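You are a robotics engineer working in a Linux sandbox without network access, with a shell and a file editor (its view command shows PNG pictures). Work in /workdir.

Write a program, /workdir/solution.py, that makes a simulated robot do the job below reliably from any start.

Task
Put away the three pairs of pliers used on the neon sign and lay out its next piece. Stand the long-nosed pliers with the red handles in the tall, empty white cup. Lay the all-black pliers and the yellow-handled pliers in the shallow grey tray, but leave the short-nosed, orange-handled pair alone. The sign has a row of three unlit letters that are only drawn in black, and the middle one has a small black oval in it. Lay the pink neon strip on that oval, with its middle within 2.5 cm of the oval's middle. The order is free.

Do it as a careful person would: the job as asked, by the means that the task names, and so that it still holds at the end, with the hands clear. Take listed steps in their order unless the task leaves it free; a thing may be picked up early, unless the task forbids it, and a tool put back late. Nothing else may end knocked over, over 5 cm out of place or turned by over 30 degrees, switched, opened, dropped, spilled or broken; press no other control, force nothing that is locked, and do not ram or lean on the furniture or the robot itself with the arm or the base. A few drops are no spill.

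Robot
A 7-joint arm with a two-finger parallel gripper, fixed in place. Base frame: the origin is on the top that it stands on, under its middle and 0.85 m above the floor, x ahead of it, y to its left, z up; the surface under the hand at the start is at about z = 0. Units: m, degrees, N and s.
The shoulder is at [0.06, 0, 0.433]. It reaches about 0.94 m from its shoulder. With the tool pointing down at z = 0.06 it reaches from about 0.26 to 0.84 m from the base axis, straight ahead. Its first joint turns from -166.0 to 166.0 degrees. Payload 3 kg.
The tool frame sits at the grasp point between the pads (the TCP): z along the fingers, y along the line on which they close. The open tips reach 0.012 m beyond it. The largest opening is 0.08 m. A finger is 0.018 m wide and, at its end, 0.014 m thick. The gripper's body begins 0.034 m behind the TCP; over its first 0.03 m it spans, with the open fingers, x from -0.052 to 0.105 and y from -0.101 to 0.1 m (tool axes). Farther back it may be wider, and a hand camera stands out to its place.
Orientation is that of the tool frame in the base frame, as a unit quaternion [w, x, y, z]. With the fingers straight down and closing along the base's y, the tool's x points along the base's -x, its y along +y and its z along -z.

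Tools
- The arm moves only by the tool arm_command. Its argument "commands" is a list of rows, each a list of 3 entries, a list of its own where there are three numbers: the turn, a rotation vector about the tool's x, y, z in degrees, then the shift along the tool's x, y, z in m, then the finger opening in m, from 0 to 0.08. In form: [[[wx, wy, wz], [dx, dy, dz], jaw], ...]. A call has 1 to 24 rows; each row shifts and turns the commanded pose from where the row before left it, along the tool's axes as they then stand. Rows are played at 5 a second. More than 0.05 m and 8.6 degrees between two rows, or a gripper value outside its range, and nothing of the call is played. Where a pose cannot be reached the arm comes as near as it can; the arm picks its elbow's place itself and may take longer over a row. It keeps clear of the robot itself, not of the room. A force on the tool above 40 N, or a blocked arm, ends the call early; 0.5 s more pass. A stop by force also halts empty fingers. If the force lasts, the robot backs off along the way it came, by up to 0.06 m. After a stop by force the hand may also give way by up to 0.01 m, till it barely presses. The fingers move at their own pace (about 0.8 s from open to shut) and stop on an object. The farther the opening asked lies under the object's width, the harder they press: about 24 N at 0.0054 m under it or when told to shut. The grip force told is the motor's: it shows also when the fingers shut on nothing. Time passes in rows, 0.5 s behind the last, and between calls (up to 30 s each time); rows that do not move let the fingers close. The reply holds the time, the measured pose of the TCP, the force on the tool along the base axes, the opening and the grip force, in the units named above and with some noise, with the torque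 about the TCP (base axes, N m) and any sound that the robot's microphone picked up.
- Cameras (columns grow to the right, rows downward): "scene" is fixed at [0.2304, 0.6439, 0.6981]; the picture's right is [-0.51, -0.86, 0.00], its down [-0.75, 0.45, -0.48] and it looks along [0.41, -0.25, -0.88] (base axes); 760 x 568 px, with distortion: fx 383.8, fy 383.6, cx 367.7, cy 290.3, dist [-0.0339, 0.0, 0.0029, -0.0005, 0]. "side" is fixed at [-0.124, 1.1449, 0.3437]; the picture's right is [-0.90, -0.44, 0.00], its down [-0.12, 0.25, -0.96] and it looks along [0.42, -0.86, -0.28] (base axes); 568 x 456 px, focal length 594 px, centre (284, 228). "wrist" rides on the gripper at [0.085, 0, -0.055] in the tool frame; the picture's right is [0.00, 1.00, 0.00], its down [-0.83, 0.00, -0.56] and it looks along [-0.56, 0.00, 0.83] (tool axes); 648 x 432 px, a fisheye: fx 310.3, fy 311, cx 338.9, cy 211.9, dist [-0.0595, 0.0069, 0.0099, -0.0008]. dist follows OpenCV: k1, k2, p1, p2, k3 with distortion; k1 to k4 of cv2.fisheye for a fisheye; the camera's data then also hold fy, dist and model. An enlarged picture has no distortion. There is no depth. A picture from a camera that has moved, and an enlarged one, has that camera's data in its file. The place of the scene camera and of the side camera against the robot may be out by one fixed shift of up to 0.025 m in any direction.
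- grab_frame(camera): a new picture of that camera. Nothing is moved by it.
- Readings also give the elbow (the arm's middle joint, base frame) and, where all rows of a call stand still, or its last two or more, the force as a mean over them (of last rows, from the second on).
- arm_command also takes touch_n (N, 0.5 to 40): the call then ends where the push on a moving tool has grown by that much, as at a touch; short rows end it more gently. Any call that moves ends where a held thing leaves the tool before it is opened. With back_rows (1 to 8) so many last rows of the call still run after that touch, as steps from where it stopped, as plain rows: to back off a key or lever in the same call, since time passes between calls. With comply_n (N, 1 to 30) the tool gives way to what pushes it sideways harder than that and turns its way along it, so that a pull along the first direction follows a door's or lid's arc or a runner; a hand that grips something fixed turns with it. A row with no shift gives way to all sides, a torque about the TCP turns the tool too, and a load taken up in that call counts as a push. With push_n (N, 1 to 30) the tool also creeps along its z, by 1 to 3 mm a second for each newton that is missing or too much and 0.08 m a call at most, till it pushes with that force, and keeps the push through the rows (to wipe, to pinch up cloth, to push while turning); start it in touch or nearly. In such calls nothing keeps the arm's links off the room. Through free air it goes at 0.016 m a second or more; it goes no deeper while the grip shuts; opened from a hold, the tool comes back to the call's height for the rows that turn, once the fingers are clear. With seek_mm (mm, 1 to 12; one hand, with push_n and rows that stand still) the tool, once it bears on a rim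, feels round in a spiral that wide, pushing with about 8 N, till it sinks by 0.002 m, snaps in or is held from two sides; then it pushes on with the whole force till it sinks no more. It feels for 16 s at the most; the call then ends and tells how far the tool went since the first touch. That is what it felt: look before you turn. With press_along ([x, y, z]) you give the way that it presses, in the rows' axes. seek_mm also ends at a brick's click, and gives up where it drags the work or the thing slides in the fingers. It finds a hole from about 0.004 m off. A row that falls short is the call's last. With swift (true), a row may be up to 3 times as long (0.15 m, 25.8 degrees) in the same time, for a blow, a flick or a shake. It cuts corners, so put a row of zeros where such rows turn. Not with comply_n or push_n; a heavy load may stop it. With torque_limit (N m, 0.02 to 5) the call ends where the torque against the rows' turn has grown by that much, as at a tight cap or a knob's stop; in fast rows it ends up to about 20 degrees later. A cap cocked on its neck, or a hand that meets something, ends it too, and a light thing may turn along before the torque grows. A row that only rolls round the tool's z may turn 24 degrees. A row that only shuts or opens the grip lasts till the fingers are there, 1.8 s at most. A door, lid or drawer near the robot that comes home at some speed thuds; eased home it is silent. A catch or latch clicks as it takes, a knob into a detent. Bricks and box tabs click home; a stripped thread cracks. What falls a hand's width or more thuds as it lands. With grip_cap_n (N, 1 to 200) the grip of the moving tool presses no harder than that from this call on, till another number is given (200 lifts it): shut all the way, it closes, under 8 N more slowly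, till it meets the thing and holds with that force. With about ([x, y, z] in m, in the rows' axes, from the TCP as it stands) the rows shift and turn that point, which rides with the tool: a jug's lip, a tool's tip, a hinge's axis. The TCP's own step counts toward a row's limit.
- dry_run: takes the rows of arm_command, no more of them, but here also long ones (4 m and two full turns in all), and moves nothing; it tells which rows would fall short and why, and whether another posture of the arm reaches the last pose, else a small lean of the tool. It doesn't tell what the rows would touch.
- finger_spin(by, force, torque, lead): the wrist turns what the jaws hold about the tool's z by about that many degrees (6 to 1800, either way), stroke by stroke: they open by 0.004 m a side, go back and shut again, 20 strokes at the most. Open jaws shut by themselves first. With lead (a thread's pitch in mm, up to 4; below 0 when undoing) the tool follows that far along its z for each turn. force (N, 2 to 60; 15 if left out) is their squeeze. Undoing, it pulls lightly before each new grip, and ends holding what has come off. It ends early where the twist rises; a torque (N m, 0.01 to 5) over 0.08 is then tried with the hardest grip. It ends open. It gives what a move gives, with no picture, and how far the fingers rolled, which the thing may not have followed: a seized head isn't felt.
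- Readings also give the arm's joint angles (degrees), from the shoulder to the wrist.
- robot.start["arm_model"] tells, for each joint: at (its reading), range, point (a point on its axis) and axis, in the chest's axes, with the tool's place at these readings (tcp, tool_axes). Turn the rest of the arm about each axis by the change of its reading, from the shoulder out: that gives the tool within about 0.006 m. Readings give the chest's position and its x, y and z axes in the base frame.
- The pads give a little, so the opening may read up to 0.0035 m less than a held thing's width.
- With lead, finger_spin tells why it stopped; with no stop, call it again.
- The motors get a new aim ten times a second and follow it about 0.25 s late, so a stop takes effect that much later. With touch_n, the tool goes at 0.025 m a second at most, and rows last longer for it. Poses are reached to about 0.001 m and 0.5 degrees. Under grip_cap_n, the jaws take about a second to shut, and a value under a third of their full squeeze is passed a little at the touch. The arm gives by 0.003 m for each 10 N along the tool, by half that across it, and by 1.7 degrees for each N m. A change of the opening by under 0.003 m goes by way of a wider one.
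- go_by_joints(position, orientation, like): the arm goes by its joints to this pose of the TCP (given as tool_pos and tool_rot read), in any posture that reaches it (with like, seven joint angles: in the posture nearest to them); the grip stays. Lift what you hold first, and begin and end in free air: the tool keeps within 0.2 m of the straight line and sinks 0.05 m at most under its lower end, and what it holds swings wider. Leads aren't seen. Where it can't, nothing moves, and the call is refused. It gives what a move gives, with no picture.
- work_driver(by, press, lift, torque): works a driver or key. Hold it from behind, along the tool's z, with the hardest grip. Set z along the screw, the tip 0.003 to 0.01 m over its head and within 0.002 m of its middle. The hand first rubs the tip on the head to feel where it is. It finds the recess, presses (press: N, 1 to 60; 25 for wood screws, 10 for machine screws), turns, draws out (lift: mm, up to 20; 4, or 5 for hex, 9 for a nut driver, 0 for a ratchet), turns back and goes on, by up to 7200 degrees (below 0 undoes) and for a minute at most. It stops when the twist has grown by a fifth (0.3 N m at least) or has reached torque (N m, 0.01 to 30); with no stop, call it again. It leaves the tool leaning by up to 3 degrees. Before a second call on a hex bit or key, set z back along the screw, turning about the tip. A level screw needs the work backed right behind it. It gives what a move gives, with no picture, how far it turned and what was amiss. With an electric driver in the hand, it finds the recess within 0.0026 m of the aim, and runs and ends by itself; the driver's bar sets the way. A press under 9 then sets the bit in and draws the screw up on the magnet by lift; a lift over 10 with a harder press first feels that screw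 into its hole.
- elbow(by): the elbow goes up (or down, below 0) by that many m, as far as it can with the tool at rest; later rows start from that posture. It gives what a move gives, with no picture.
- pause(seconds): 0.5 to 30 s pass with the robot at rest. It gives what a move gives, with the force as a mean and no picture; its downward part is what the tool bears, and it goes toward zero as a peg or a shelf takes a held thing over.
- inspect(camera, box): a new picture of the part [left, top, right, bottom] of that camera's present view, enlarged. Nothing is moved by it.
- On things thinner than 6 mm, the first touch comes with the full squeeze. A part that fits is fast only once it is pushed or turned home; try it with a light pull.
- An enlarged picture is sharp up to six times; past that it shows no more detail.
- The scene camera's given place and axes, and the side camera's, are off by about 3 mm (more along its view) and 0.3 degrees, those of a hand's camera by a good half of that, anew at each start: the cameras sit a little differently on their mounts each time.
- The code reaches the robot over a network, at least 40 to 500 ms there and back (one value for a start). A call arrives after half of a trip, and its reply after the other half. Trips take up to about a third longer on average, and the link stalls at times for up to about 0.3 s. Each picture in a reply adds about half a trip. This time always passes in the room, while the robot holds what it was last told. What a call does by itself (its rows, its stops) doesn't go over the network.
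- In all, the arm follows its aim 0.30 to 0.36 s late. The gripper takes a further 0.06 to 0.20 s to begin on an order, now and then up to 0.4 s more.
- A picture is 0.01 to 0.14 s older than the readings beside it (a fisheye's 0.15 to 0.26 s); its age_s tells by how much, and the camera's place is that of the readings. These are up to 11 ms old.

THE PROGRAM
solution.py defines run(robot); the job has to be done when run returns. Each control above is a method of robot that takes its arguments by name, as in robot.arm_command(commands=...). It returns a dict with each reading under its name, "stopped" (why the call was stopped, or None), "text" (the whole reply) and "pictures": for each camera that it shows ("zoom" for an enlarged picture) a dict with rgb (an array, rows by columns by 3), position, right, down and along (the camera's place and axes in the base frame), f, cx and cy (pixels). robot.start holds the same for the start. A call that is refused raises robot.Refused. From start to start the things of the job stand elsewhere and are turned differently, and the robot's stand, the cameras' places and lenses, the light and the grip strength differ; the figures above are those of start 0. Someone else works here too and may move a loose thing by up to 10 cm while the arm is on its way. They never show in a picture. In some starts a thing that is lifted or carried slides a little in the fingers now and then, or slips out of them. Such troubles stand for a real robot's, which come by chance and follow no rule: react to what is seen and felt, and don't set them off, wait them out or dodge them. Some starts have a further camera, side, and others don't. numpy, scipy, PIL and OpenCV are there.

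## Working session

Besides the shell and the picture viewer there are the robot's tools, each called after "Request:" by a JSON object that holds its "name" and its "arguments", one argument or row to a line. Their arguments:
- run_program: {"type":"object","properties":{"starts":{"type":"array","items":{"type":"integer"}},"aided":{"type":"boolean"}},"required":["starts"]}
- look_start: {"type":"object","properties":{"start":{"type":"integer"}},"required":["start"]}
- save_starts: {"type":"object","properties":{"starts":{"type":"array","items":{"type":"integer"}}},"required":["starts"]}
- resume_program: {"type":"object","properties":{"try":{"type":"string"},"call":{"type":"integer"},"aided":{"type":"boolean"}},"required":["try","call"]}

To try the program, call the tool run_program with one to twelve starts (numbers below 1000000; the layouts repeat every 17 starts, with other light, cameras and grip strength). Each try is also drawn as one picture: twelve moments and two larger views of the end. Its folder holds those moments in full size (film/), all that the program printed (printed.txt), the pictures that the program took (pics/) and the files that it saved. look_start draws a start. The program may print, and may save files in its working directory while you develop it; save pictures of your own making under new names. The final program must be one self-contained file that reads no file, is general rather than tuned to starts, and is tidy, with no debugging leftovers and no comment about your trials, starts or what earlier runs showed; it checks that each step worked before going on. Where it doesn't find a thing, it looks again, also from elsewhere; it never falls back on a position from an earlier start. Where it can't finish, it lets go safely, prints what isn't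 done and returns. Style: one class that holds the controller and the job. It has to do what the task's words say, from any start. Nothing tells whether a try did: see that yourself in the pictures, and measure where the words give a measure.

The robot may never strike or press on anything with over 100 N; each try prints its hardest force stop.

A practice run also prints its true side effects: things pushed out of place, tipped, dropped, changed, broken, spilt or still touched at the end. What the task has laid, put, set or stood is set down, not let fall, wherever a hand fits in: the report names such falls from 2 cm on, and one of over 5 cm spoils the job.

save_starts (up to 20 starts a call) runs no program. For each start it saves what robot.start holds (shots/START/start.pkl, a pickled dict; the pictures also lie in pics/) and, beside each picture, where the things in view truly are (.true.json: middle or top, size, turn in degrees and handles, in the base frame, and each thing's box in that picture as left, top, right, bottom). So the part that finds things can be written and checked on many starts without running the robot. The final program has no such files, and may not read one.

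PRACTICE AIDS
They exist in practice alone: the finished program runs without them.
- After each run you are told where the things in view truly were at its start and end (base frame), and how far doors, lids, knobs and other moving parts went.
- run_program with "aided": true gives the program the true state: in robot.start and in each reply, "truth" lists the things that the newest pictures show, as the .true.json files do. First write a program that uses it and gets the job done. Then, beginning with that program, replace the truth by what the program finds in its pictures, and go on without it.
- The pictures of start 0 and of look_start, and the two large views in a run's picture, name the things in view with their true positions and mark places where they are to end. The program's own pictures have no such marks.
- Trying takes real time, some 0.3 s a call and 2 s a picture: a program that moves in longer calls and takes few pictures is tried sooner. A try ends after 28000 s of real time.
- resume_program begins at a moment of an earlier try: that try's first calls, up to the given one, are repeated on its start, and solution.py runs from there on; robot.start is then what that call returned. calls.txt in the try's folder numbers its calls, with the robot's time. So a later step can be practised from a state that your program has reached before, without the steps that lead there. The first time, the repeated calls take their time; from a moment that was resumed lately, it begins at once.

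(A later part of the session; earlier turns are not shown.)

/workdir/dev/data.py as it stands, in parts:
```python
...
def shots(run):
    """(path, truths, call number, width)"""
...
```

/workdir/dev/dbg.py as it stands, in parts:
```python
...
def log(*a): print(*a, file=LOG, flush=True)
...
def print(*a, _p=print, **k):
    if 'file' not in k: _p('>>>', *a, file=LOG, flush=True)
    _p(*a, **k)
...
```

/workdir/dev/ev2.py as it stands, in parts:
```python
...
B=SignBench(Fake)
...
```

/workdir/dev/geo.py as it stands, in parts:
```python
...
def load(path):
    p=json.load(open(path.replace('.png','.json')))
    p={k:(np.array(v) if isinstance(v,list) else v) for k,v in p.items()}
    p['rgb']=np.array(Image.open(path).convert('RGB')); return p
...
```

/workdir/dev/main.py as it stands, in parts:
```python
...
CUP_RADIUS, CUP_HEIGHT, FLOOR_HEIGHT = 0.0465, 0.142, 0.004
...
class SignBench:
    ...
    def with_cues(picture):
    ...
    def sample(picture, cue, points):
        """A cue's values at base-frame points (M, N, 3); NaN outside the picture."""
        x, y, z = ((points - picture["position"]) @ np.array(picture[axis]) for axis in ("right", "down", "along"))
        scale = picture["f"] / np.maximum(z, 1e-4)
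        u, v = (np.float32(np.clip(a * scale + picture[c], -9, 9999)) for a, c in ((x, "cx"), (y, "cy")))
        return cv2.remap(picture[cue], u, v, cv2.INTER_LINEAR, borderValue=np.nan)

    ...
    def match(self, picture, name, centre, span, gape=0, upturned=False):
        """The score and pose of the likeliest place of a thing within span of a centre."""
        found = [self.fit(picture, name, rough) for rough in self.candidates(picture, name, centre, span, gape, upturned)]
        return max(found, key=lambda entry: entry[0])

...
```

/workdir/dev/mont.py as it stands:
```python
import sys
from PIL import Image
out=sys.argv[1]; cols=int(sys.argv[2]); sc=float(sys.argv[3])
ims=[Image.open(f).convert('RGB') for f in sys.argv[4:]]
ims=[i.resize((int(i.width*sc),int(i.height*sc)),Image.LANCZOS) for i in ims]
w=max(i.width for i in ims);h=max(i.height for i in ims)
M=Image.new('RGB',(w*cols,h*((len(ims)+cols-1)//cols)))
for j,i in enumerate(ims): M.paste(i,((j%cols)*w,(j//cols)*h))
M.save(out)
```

View /workdir/runs/012_start5/film.png

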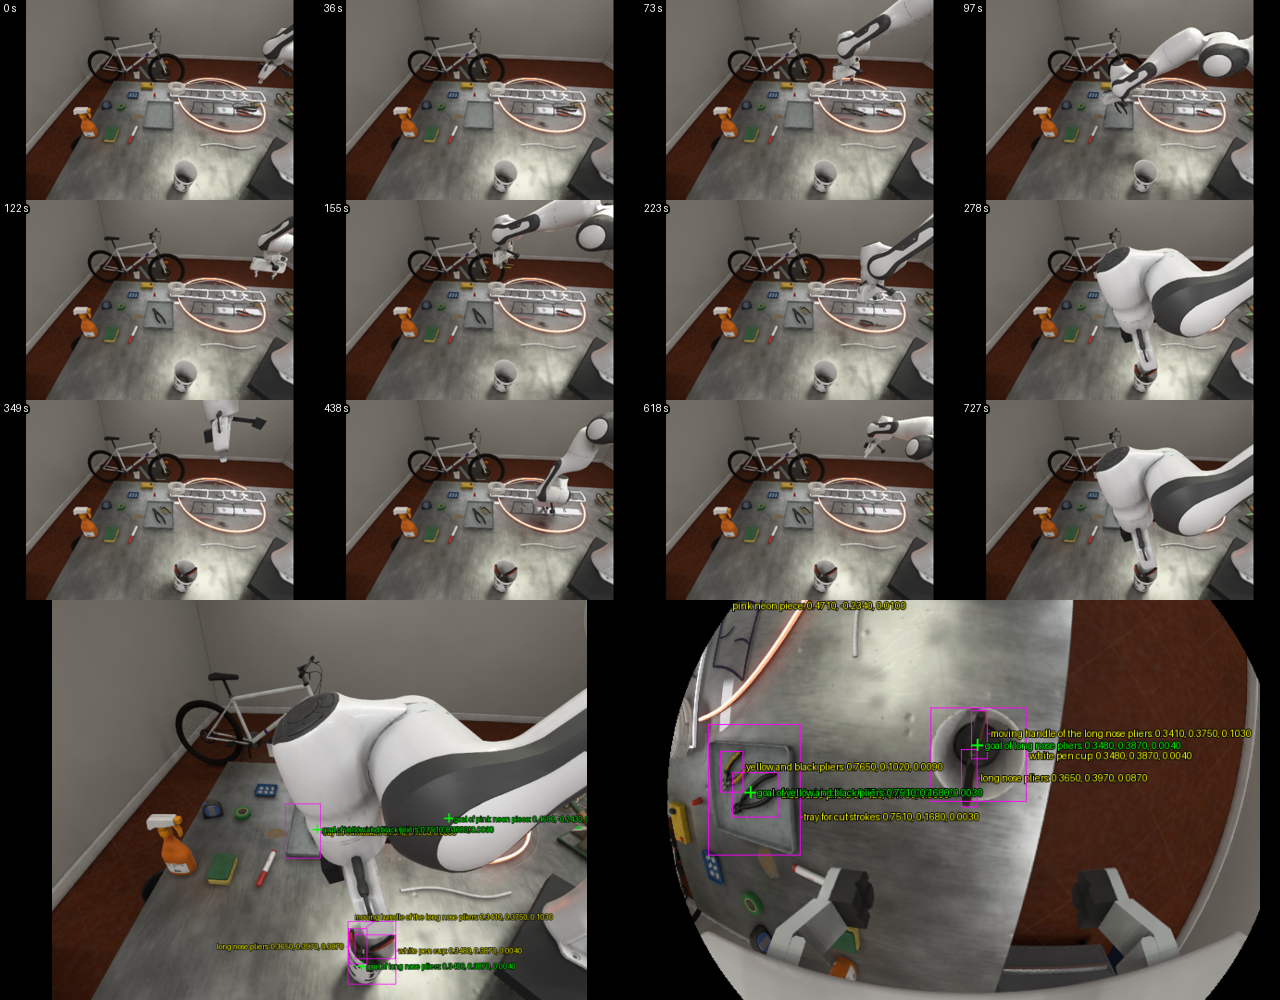

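```bash
cd /workdir; sh dev/story.sh 012_start1 14 300 | grep -v "^#.* see red:0\.[2-5]" | head -150
```

```text
#16 see black:0.89@0.523,0.107,88,g0 yellow:0.76@0.556,-0.000,113,g0 red:0.96@0.451,0.033,258,g0
GRASP black [-0.058,0.0,0.0,0.0,0.0443,0.0564,0.017,0.0]
#20 see black:0.82@0.525,0.102,88,g0
GRASP black [-0.05,0.0,0.0,0.0,0.0413,0.0533,0.017,0.0]
#23 touch [0.5229,0.0519,0.0166]
#27 arm t=70.9 [0.523, 0.0515, 0.0489] w 0.0002 stopped in row 1: the held thing left the tool F[0.7, 0.3, 1.1] 
>>> black pliers into the tray: it slipped out of the fingers
    T black [0.523,0.041,0.009,87.0,0.0]
#32 see black:0.87@0.517,0.103,88,g0 yellow:0.77@0.560,0.001,110,g0 red:0.96@0.451,0.033,258,g0
GRASP black [-0.058,0.0,0.0,0.0,0.0443,0.0543,0.017,0.0]
#36 see black:0.83@0.520,0.099,88,g0
GRASP black [-0.05,0.0,0.0,0.0,0.0413,0.0533,0.017,0.0]
#39 touch [0.5199,0.0482,0.0164]
    T black [0.398,0.713,0.079,-157.0,53.0]
GAUGE black [0.26,0.39] [-0.05,0.0,0.0,0.0,0.0413,0.0416,0.0172,0.0] [0.0,0.0,0.0,0.0,0.0,0.0,0.0,0.0]
#45 see tray:0.26@0.409,0.700,180,g0
UNMOVED tray True
#47 touch [0.3767,0.6973,0.018]
    T black [0.411,0.723,0.009,-152.0,0.0]
#56 see tray:0.7@0.412,0.698,180,g0 black:0.91@0.359,0.685,209,g0
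DONE? black True
#60 see yellow:0.77@0.557,-0.001,112,g0 red:0.96@0.451,0.033,258,g0
GRASP yellow [-0.035,0.0,0.0,0.0,0.0493,0.0613,0.017,0.0]
#64 see yellow:0.66@0.560,-0.002,111,g0
GRASP yellow [-0.028,0.0,0.0,0.0,0.0475,0.0595,0.017,0.0]
#67 touch [0.5711,-0.0275,0.0163]
#71 arm t=170.7 [0.5369, 0.1801, 0.1107] w 0.0 stopped in row 12: the held thing left the tool F[-0.9, 0.5, 0.0] 
>>> yellow pliers into the tray: it slipped out of the fingers
    T yellow [0.563,0.057,0.009,99.0,0.0]
#76 see yellow:0.76@0.551,0.090,97,g0 red:0.96@0.451,0.033,258,g0
GRASP yellow [-0.035,0.0,0.0,0.0,0.0493,0.0613,0.017,0.0]
#80 see yellow:0.68@0.553,0.089,97,g0
GRASP yellow [-0.035,0.0,0.0,0.0,0.0493,0.0616,0.017,0.0]
#82 touch [0.5592,0.056,0.0493]
>>> yellow pliers into the tray: the fingers did not get round it
#91 see yellow:0.77@0.549,0.089,98,g0 red:0.96@0.451,0.033,258,g0
GRASP yellow [-0.043,0.0,0.0,0.0,0.0502,0.0662,0.017,0.0]
#95 see yellow:0.38@0.553,0.089,97,g0
GRASP yellow [-0.043,0.0,0.0,0.0,0.0502,0.0665,0.017,0.0]
#97 touch [0.5594,0.0463,0.0494]
>>> yellow pliers into the tray: the fingers did not get round it
#106 see yellow:0.74@0.550,0.090,97,g0 red:0.96@0.451,0.033,258,g0
GRASP yellow [-0.028,0.0,180.0,0.0,0.0475,0.0595,0.017,0.0]
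#110 see yellow:0.71@0.553,0.091,96,g0
GRASP yellow [-0.028,0.0,180.0,0.0,0.0475,0.0596,0.017,0.0]
#113 touch [0.5551,0.0633,0.0165]
#117 arm t=263.1 [0.5159, 0.2981, 0.1103] w 0.0001 stopped in row 11: the held thing left the tool F[-1.0, 1.7, -0.5] 
>>> yellow pliers into the tray: it slipped out of the fingers
    T yellow [0.533,0.167,0.009,123.0,0.0]
#122 see yellow:0.81@0.508,0.190,120,g4 red:0.95@0.451,0.032,258,g0 pink:0.92@0.395,0.381,90,g0
GRASP yellow [-0.028,0.0,0.0,0.0,0.0475,0.0598,0.017,0.0]
#126 see yellow:0.67@0.509,0.190,122,g4
GRASP yellow [-0.062,0.0,0.0,0.0,0.0508,0.0651,0.017,0.0]
#129 touch [0.5409,0.1379,0.0166]
GAUGE yellow [0.57,0.56] [-0.062,0.0,0.0,0.0,0.0508,0.0594,0.0177,0.0] [-0.0013,0.0,0.0,0.0,0.0,0.0,0.0,0.0]
#135 see tray:0.48@0.413,0.700,180,g0
UNMOVED tray True
#137 touch [0.4703,0.6494,0.0178]
    T yellow [0.492,0.672,0.009,59.0,0.0]
#146 see tray:0.7@0.412,0.698,180,g0 yellow:0.75@0.504,0.703,59,g0
DONE? yellow True
#150 see cup:0.68@0.124,0.625,0,g0
DONE? red False
#153 see red:0.95@0.451,0.033,258,g0
GRASP red [-0.087,0.0,180.0,25.0,0.0455,0.0575,0.017,0.0]
#157 see red:0.95@0.453,0.032,258,g1
GRASP red [-0.087,0.0,180.0,25.0,0.0455,0.0588,0.017,0.0]
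#160 touch [0.4713,0.117,0.0189]
#164 arm t=358.9 [0.3772, 0.2598, 0.1275] w 0.0001 stopped in row 9: the held thing left the tool F[0.0, 0.9, -1.0] 
>>> red pliers into the cup: it slipped out of the fingers
    T red [0.446,0.08,0.009,-102.0,0.0]
#169 see cup:0.67@0.124,0.625,0,g0
DONE? red False
#172 see red:0.94@0.448,0.056,261,g0
GRASP red [-0.087,0.0,180.0,25.0,0.0455,0.0579,0.017,0.0]
#176 see red:0.95@0.449,0.056,260,g1
GRASP red [-0.087,0.0,180.0,25.0,0.0455,0.0589,0.017,0.0]
#179 touch [0.4638,0.1412,0.0188]
#183 arm t=396.3 [0.3813, 0.2626, 0.1271] w 0.0 stopped in row 8: the held thing left the tool F[0.2, 1.8, -0.6] 
>>> red pliers into the cup: it slipped out of the fingers
    T red [0.45,0.087,0.009,-97.0,0.0]
#188 see cup:0.68@0.124,0.625,0,g0
DONE? red False
#191 see red:0.94@0.454,0.064,266,g0
GRASP red [-0.087,0.0,180.0,25.0,0.0455,0.0581,0.017,0.0]
#195 see red:0.96@0.456,0.063,265,g1
GRASP red [-0.087,0.0,180.0,25.0,0.0455,0.0589,0.017,0.0]
#198 touch [0.4643,0.1487,0.019]
#202 arm t=434.0 [0.3731, 0.2828, 0.1304] w 0.0001 stopped in row 9: the held thing left the tool F[0.0, 0.2, -0.1] 
>>> red pliers into the cup: it slipped out of the fingers
    T red [0.451,0.094,0.009,-94.0,0.0]
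#207 see cup:0.68@0.123,0.625,0,g0
DONE? red False
#210 see red:0.94@0.456,0.071,268,g0
GRASP red [-0.087,0.0,180.0,25.0,0.0455,0.0576,0.017,0.0]
#214 see red:0.95@0.458,0.071,268,g1
GRASP red [-0.087,0.0,180.0,25.0,0.0455,0.0589,0.017,0.0]
#217 touch [0.4612,0.1586,0.0188]
GAUGE red [0.93,0.93] [-0.087,0.0,180.0,25.0,0.0455,0.0526,0.0202,0.0] [-0.0041,0.0,0.0,0.0,0.0,0.0,0.0,0.0]
RIM 0.35
#231 see cup:0.68@0.127,0.625,0,g0
>>> red pliers into the cup: the nose did not go into the cup
GAUGE red [0.93,0.93] [-0.0911,0.0,180.0,25.0,0.0455,0.0526,0.0202,0.0] [-0.002,0.0,0.0,0.0,0.0,0.0,0.0,0.0]
RIM 0.39
#239 touch [0.1431,0.6192,0.1619]
    T red [0.137,0.607,0.088,126.0,94.0]
#248 see cup:0.61@0.124,0.627,0,g0
DONE? red False
#252 see cup:0.61@0.124,0.627,0,g0
DONE? red False
#264 see red:0.74@0.499,-0.426,186,g4
#267 see red:0.6@0.916,0.353,101,g0
#273 see red:0.0@0.501,-0.435,187,g4
#282 see red:0.0@0.500,-0.438,187,g4
```

```bash
cd /workdir; sh dev/story.sh 012_start2 14 300 | grep -v "^#.* see red:0\.[2-5]" | head -130
```

```text
#16 see black:0.89@0.522,0.106,88,g0 yellow:0.78@0.557,-0.001,110,g0 red:0.95@0.451,0.032,258,g0
GRASP black [-0.058,0.0,0.0,0.0,0.0443,0.0565,0.017,0.0]
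#20 see black:0.08@0.526,0.100,88,g0
GRASP black [-0.05,0.0,0.0,0.0,0.0413,0.0533,0.017,0.0]
#23 touch [0.5227,0.05,0.0164]
#27 arm t=64.9 [0.4789, 0.2377, 0.1119] w 0.0002 stopped in row 10: the held thing left the tool F[-0.5, 0.7, -1.0] 
>>> black pliers into the tray: it slipped out of the fingers
    T black [0.52,0.096,0.009,61.0,0.0]
    T red [0.419,0.059,0.009,-78.0,180.0]
#32 see black:0.83@0.540,0.153,61,g1 yellow:0.74@0.559,-0.000,109,g0 red:0.83@0.413,0.035,279,g1
GRASP black [-0.05,0.0,0.0,0.0,0.0413,0.0546,0.017,0.0]
#36 see black:0.8@0.543,0.152,62,g0
GRASP black [-0.05,0.0,0.0,0.0,0.0413,0.0535,0.017,0.0]
#39 touch [0.5203,0.1076,0.0265]
>>> black pliers into the tray: the fingers did not get round it
    T black [0.509,0.149,0.009,82.0,0.0]
#48 see black:0.91@0.509,0.209,83,g0 yellow:0.78@0.559,-0.001,109,g0 red:0.79@0.413,0.035,279,g0 pink:0.93@0.396,0.380,90,g0
GRASP black [-0.042,0.0,0.0,0.0,0.0392,0.0512,0.017,0.0]
#52 see black:0.85@0.512,0.208,83,g0
GRASP black [-0.042,0.0,0.0,0.0,0.0392,0.0512,0.017,0.0]
#55 touch [0.5074,0.1665,0.0165]
#59 arm t=122.2 [0.472, 0.2926, 0.1102] w 0.0 stopped in row 8: the held thing left the tool F[-0.5, 1.1, 0.2] 
>>> black pliers into the tray: it slipped out of the fingers
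    T black [0.51,0.147,0.009,81.0,0.0]
#64 see black:0.91@0.511,0.208,82,g0 yellow:0.71@0.559,-0.001,110,g0 red:0.8@0.412,0.035,277,g0 pink:0.92@0.396,0.379,90,g0
GRASP black [-0.05,0.0,0.0,0.0,0.0413,0.0533,0.017,0.0]
#68 see black:0.23@0.514,0.206,82,g0
GRASP black [-0.05,0.0,0.0,0.0,0.0413,0.0533,0.017,0.0]
#71 touch [0.5062,0.156,0.0164]
GAUGE black [0.77,0.78] [-0.05,0.0,0.0,0.0,0.0413,0.0509,0.0173,0.0] [-0.003,0.0,0.0,0.0,0.0,0.0,0.0,0.0]
#78 see tray:0.26@0.349,0.620,37,g0
UNMOVED tray False
#82 see tray:0.55@0.411,0.699,179,g0
#86 touch [0.3718,0.697,0.0182]
    T black [0.379,0.709,0.009,-151.0,0.0]
#95 see tray:0.7@0.413,0.697,-0,g0 black:0.88@0.328,0.671,209,g0
DONE? black True
#99 see yellow:0.75@0.556,-0.003,112,g0 red:0.81@0.412,0.037,279,g0
GRASP yellow [-0.035,0.0,0.0,0.0,0.0493,0.0613,0.017,0.0]
#103 see yellow:0.67@0.564,-0.002,110,g0
GRASP yellow [-0.028,0.0,0.0,0.0,0.0475,0.0597,0.017,0.0]
#106 touch [0.5742,-0.0285,0.0164]
GAUGE yellow [0.6,0.62] [-0.028,0.0,0.0,0.0,0.0475,0.055,0.017,0.0] [0.0017,0.0,0.0,0.0,0.0,0.0,0.0,0.0]
#112 see tray:0.31@0.404,0.705,179,g0
UNMOVED tray False
#116 see tray:0.6@0.412,0.700,179,g0 black:0.81@0.333,0.667,211,g0
#120 touch [0.4528,0.653,0.0179]
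    T yellow [0.458,0.661,0.009,-139.0,0.0]
#129 see tray:0.69@0.413,0.697,180,g0 yellow:0.81@0.437,0.632,220,g0
DONE? yellow True
#133 see cup:0.7@0.044,0.645,0,g0
DONE? red False
#136 see red:0.82@0.412,0.036,279,g0
GRASP red [-0.087,0.0,180.0,25.0,0.0455,0.0575,0.017,0.0]
#140 see red:0.96@0.417,0.038,280,g0
GRASP red [-0.087,0.0,180.0,25.0,0.0455,0.0575,0.017,0.0]
#143 touch [0.4017,0.1244,0.0186]
#147 arm t=308.4 [0.2143, 0.4087, 0.1733] w 0.0 stopped in row 15: the held thing left the tool F[0.7, 0.4, 0.2] 
>>> red pliers into the cup: it slipped out of the fingers
    T red [0.27,0.236,0.015,-54.0,173.0]
#152 see cup:0.69@0.043,0.645,0,g0
DONE? red False
#155 see red:0.84@0.275,0.211,302,g0 pink:0.91@0.399,0.378,89,g0
GRASP red [-0.087,0.0,180.0,25.0,0.0455,0.0581,0.017,0.0]
#159 see red:0.96@0.277,0.215,304,g0
GRASP red [-0.087,0.0,180.0,25.0,0.0455,0.0575,0.017,0.0]
#162 touch [0.229,0.2887,0.0152]
GAUGE red [0.91,0.92] [-0.087,0.0,180.0,25.0,0.0455,0.0529,0.0162,1.0] [-0.0034,0.0,0.0,0.0,0.0,0.0,0.0,0.0]
RIM 0.36
#174 touch [0.0583,0.6429,0.1557]
    T red [0.043,0.651,0.082,-4.0,115.0]
    T cup [0.049,0.645,0.004,103.0,0.0]
#183 see cup:0.66@0.050,0.642,0,g0
DONE? red False
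#187 see cup:0.62@0.051,0.642,0,g0
DONE? red False
#199 see red:0.74@0.499,-0.426,186,g4
#202 see red:0.6@0.917,0.341,101,g0
>>> red pliers into the cup: the arm was stopped on its way
#211 see cup:0.62@0.051,0.642,0,g0
DONE? red False
#226 see red:0.61@0.811,0.488,131,g0
#235 see red:0.79@0.499,-0.425,186,g4
#238 see red:0.6@0.918,0.343,100,g0
#241 see red:0.6@0.065,0.643,327,g4
#256 see red:0.61@0.811,0.488,130,g0
#265 see red:0.8@0.032,0.653,335,g4
#286 see red:0.62@0.911,0.365,308,g0
>>> red pliers into the cup: nothing like the red one was found
#290 see pink:0.92@0.397,0.378,89,g0
GRASP pink [0.0,-0.0018,0.0,0.0,0.0085,0.0205,0.017,0.0]
#293 see pink:0.95@0.399,0.381,90,g0
GRASP pink [0.0,-0.0018,0.0,0.0,0.0085,0.0205,0.017,0.0]
#296 touch [0.4019,0.3817,0.0164]
```

```bash
cd /workdir; cat > dev/slips.py <<'E'
import re,sys,glob,json,os
import numpy as np
for d in sorted(glob.glob('/workdir/runs/*')):
    if not re.search(sys.argv[1],d) or not os.path.exists(d+'/log.txt'): continue
    out=[];name=None;held=False;fake=False
    for l in open(d+'/log.txt'):
        m=re.search(r'GRASP (\w+)',l)
        if m: name=m[1]
        if 'FAKE' in l: fake=True
        m=re.match(r'#(\d+) \w+ t=([\d.]+) (\[.*?\]) w ([-\d.e]+)(.*)',l)
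        if not m: continue
        p=np.array(json.loads(m[3]));w=float(m[4]);t=float(m[2])
        if 'left the tool' in m[5]:
            out.append(f'{name}:{"FAKE" if fake else "SLIP"}@{np.linalg.norm((p-p0)[:2]):.2f}m,{t-t0:.1f}s,r{re.search(r"row (.+?):",m[5])[1]}');fake=False;p0=p;name2=name;held=False
        elif p[2]<0.03:
            if held and np.linalg.norm((p-p0)[:2])>0.06: out.append(name+':ok');held=False
            p0=p;t0=t
        elif p[2]<0.06 and name and w>0.003 and 'p0' in dir() and np.linalg.norm((p-p0)[:2])<0.003 and abs(p[2]-p0[2]-0.03)<0.003: held=True;t0=t
        if 'RIM' in l and held: out.append(name+':ok');held=False
    print(os.path.basename(d),' '.join(out))
E
python3 dev/slips.py '00[5-9]|01'; sed -n '/#160 /,/#165 /p' runs/012_start1/log.txt | cut -c1-170; grep -o '"grip[^,]*' runs/012_start1/calls.txt | head -3; sed -n 158,166p runs/012_start1/calls.txt | cut -c1-400
```

```text
005_start0 
006_start0 
007_start1 
007_start11 
007_start2 
007_start25 
007_start44 
007_start5 
007_start63 
007_start82 
008_start0 yellow:ok red:ok red:SLIP@0.00m,298.3s,r6
#160 arm t=351.8 [0.4713, 0.117, 0.0189] w 0.0586 stopped in row 14: TOUCH F[-0.4, 0.0, -0.5] 
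#161 arm t=352.9 [0.4705, 0.1168, 0.02] w 0.0586  
#162 arm t=354.8 [0.4704, 0.1168, 0.0198] w 0.0407  
#163 arm t=356.3 [0.4712, 0.1177, 0.051] w 0.0407  
      TRUE red [0.451, 0.056, 0.04, -103.0, 0.0] rel 0.0658
#164 arm t=358.9 [0.3772, 0.2598, 0.1275] w 0.0001 stopped in row 9: the held thing left the tool F[0.0, 0.9, -1.0] 
      TRUE red [0.446, 0.08, 0.009, -102.0, 0.0] rel 0.2261
>>> red pliers into the cup: it slipped out of the fingers
#165 arm t=361.0 [0.3777, 0.2588, 0.1275] w 0.0793  
158 344.1 s arm_command
159 348.1 s arm_command
160 351.8 s arm_command
161 352.9 s arm_command
162 354.8 s arm_command
163 356.3 s arm_command
164 358.9 s arm_command
165 361.0 s arm_command
166 362.6 s arm_commandTraceback (most recent call last):
  File "/workdir/dev/slips.py", line 14, in <module>
    out.append(f'{name}:{"FAKE" if fake else "SLIP"}@{np.linalg.norm((p-p0)[:2]):.2f}m,{t-t0:.1f}s,r{re.search(r"row (.+?):",m[5])[1]}');fake=False;p0=p;name2=name;held=False
                                                                                                     ~~~~~~~~~~~~~~~~~~~~~~~~~~~~~^^^
TypeError: 'NoneType' object is not subscriptable
```

```bash
cd /workdir; sed -i 's/,r{re.search(r"row (.+?):",m\[5\])\[1\]}//' dev/slips.py; python3 dev/slips.py '00[8-9]|01'; for r in 007_start1 007_start11 007_start2 007_start25 007_start44 007_start5 007_start63 007_start82; do echo $r; grep -h "slip\|left the" runs/$r/printed.txt | cut -c1-120 | head -5; done
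```

```text
008_start0 yellow:ok red:ok red:SLIP@0.00m,298.3s
008_start11 black:ok yellow:ok red:SLIP@0.23m,175.6s pink:ok
009_start0 yellow:ok red:ok red:SLIP@0.00m,1.2s pink:ok yellow:ok red:ok yellow:ok red:ok red:SLIP@0.00m,1.2s
009_start11 yellow:ok
009_start5 black:SLIP@0.50m,5.9s red:ok red:SLIP@0.00m,1.2s
010_start0 black:ok yellow:ok pink:ok pink:ok
010_start5 black:SLIP@0.40m,5.1s yellow:SLIP@0.20m,4.2s yellow:ok pink:ok pink:ok
011_start1 black:SLIP@0.00m,2.3s black:ok black:ok black:FAKE@0.05m,4.5s yellow:ok yellow:ok yellow:ok red:ok pink:ok pink:ok
011_start2 black:ok black:ok black:FAKE@0.12m,4.4s red:ok red:ok red:FAKE@0.00m,1.2s pink:ok pink:FAKE@0.00m,1.1s pink:ok pink:ok
011_start3 black:ok black:ok yellow:ok yellow:ok red:ok red:FAKE@0.00m,2.5s pink:ok pink:ok yellow:ok
012_start1 black:SLIP@0.00m,1.2s black:ok yellow:SLIP@0.21m,3.3s yellow:SLIP@0.24m,3.1s yellow:ok red:SLIP@0.17m,2.6s red:SLIP@0.15m,2.4s red:SLIP@0.16m,2.6s pink:ok pink:ok
012_start2 black:SLIP@0.19m,2.6s black:SLIP@0.13m,2.4s black:ok yellow:ok red:SLIP@0.34m,3.4s pink:ok pink:ok
012_start5 black:SLIP@0.42m,4.0s black:ok yellow:ok red:SLIP@0.35m,3.4s pink:ok pink:ok
007_start1
007_start11
007_start2
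007_start25
007_start44
007_start5
007_start63
007_start82
```

```bash
cd /workdir/dev; cat data.py pic.py ev2.py ev4.py; ls ../runs/012_start5/pics | head; ls ../runs/012_start5
```

```text
import re,glob,json,pickle,os,numpy as np
from geo import load
OFF={'black':((0.528,-0.007,87),(0.524,0.055,88.2)),'yellow':((0.578,-0.079,113),(0.56,-0.051,110.8)),'red':((0.45,0.006,-104),(0.453,-0.016,-101.6)),'pink':((0.397,0.328,90),(0.397,0.328,90)),'tray':((0.412,0.65,90),(0.412,0.65,0)),'cup':((0,0,0),(0,0,0))}
def own(name,v):
    (cx,cy,cyaw),(px,py,pyaw)=OFF[name]; a=np.radians(v[3]-cyaw); d=np.array([px-cx,py-cy])
    return np.array([v[0]+d[0]*np.cos(a)-d[1]*np.sin(a),v[1]+d[0]*np.sin(a)+d[1]*np.cos(a),pyaw+v[3]-cyaw,v[2],v[4]])
def shots(run):
    """(path, truths, call number, width)"""
    pics=sorted(glob.glob(f'/workdir/runs/{run}/pics/*zoom.png'),key=lambda f:int(os.path.basename(f).split('_')[0]));T={};out=[];k=0;w=0.08
    for line in open(f'/workdir/runs/{run}/log.txt'):
        m=re.match(r'\s+TRUE (\w+) (\[.*?\])',line)
        if m:
            T[m[1]]=own(m[1],json.loads(m[2]))
            if out and last=='pic': out[-1][1][m[1]]=T[m[1]]
            continue
        m=re.match(r'#(\d+) PIC',line); last='pic' if m else ''
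        if m and k<len(pics): out.append((pics[k],dict(T),int(m[1]),w)); k+=1
        m=re.search(r' w ([\d.]+)',line)
        if m: w=float(m[1])
    return out
def inview(p,xyz,margin=30):
    d=np.array(xyz)-p['position'];z=d@p['along']
    u,v=d@p['right']/z*p['f']+p['cx'],d@p['down']/z*p['f']+p['cy']
    return z>0 and margin<u<648-margin and margin<v<540
import sys,subprocess
from data import *
fs=[]
for a in sys.argv[3:]:
    run,c=a.split(':'); fs.append([s[0] for s in shots(run) if s[2]==int(c)][0])
subprocess.run(['python3','/workdir/dev/mont.py','/workdir/dev/a.png',sys.argv[1],sys.argv[2]]+fs)
import sys,time
from data import *
from main import *
import main
class Fake: start=pickle.load(open('/workdir/shots/0/start.pkl','rb'))
B=SignBench(Fake)
def cases(runs,name,every=1):
    seen=set()
    for run in runs:
        for f,T,n,w in shots(run):
            if name not in T: continue
            p=json.load(open(f.replace('.png','.json')));p={k:np.array(v) for k,v in p.items()};t=T[name]
            key=(run,)+tuple(np.round(np.r_[p['position']*30,t[:2]*100]))
            if key in seen: continue
            seen.add(key)
            ends=[(0,),(0,)] if name in('tray','cup') else {'black':(.02,-.13),'yellow':(0,-.09),'red':(-.02,-.1),'pink':(-.05,.05)}[name]
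            if t[3]<0.045 and all(inview(p,np.r_[t[:2],t[3]]+e*heading(t[2])) for e in ends) and np.linalg.norm(p['position'][:2]-t[:2])<0.45: yield run,n,f,t,p['position'][2]
if __name__=='__main__':
  name=sys.argv[1]
  for run,n,f,t,z in cases(sys.argv[2].split(','),name):
    p=B.with_cues(load(f));t0=time.time()
    r=[B.fit(p,name,c) for g in ((0,) if z>.5 else (0,8)) for c in B.candidates(p,name,t,0.2 if z<.5 else .4,g)]
    r=sorted([x for x in r if B.has_hue(p,name,x[1])],key=lambda x:-x[0])
    ok=lambda x:np.linalg.norm(x[1][:2]-t[:2])<0.025 and abs(wrapped((x[1][2]-t[2])*(2 if name=='pink' else 1)))<20
    good=[x for x in r if ok(x)];bad=[x for x in r if not ok(x)]
    s=f'{run[1:3]}/{run[9:]} #{n} z{z:.2f} '
    if good:
        q,pose=good[0];e=(pose[:2]-t[:2])@turn('z',t[2])[:2,:2]*1e3
        q2,p2=B.fit(p,name,pose,False)
        s+=f'{q:.2f} e({e[0]:.0f},{e[1]:.0f}) g{pose[3]:.0f} free {q2:.2f} l{p2[4]*1e3:.0f} t{p2[5]:.0f}'
    else: s+='MISS'
    if bad: s+=f' | {bad[0][0]:.2f} {B.fit(p,name,bad[0][1],False)[0]:.2f}'
    print(s,(f'TILT{t[4]:.0f} z{t[3]}' if t[4]>2 else ''),flush=True)
import sys
from ev2 import *
name=sys.argv[1];out=[]
for run,n,f,t,z in cases(sys.argv[2].split(','),name):
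    p=B.with_cues(load(f));d=np.linalg.norm(p['position'][:2]-t[:2])
    if z<.5 and d>.25: continue
    r=[B.fit(p,name,c) for c in B.candidates(p,name,t,0.2 if z<.5 else .4,0,0)]
    r=sorted(r,key=lambda x:-x[0])
    ok=lambda x:np.linalg.norm(x[1][:2]-t[:2])<0.025 and (name in('cup','tray') or abs(wrapped((x[1][2]-t[2])*(2 if name=='pink' else 1)))<20)
    good=[x for x in r if ok(x)];bad=[x for x in r if not ok(x)]
    e=(0,0)
    if good and name in STATIONS:
        pose=good[0][1];st=STATIONS[name][0]*MM
        e=(pose[:2]+st*heading(pose[2])[:2]-t[:2]-st*heading(t[2])[:2])@turn('z',t[2])[:2,:2]*1e3
    out.append((z,good[0][0] if good else 0,bad[0][0] if bad else 0,*e,'T'*int(t[4]>3)))
for lo,hi in((0,.25),(.25,.5),(.5,1)):
    print(name,lo,' '.join(f'{q*100:.0f}/{b*100:.0f}'+(f'({x:.0f},{y:.0f})' if hi<1 else '')+T for z,q,b,x,y,T in out if lo<z<hi))
000_scene.json
000_scene.png
000_side.json
000_side.png
000_wrist.json
000_wrist.png
003_zoom.json
003_zoom.png
007_zoom.json
007_zoom.png
calls.txt
film
film.png
log.txt
pics
printed.txt
solution.py
```

```bash
cd /workdir/dev; cat > cups.py <<'E'
import sys
from ev2 import *
runs=[os.path.basename(d) for d in sorted(glob.glob('/workdir/runs/*')) if re.search(sys.argv[1],d) and os.path.exists(d+'/log.txt')]
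CUPS=[]
for run in runs:
    seen={}
    for f,T,n,w in shots(run):
        if 'cup' not in T or w<0.07: continue
        j=json.load(open(f.replace('.png','.json')))
        if abs(j['position'][2]-0.42)>0.01 or np.linalg.norm(np.array(j['position'][:2])-T['cup'][:2])>0.16: continue
        full='red' in T and np.linalg.norm(T['red'][:2]-T['cup'][:2])<0.07 and T['red'][3]>0.05
        if seen.get(full,0)>=1: continue
        seen[full]=seen.get(full,0)+1
        p=B.with_cues(load(f)); q,pose=B.match(p,'cup',T['cup'],0.03)
        CUPS.append((run,n,full,p,pose,q))
if __name__=='__main__':
    tiles=[]
    for run,n,full,p,pose,q in CUPS:
        t=np.arange(-80,80)*0.0009;x,y=np.meshgrid(pose[0]+t,pose[1]+t);g=np.dstack([x,y,np.full_like(x,CUP_HEIGHT)])
        im=np.dstack([np.nan_to_num(B.sample({**p,'c':np.float32(p['rgb'][...,k])},'c',g)) for k in (2,1,0)]).astype(np.uint8).copy()
        cv2.putText(im,f'{run[1:3]}/{run[9:]} {q:.2f}',(2,12),0,.42,(0,255,0) if full else (0,255,255));tiles.append(im)
    while len(tiles)%8: tiles.append(tiles[0]*0)
    cv2.imwrite('a.png',np.vstack([np.hstack(tiles[k:k+8]) for k in range(0,len(tiles),8)]))
E
OMP_NUM_THREADS=1 python3 cups.py '00[7-9]|01'
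```

```text
(no output)
```

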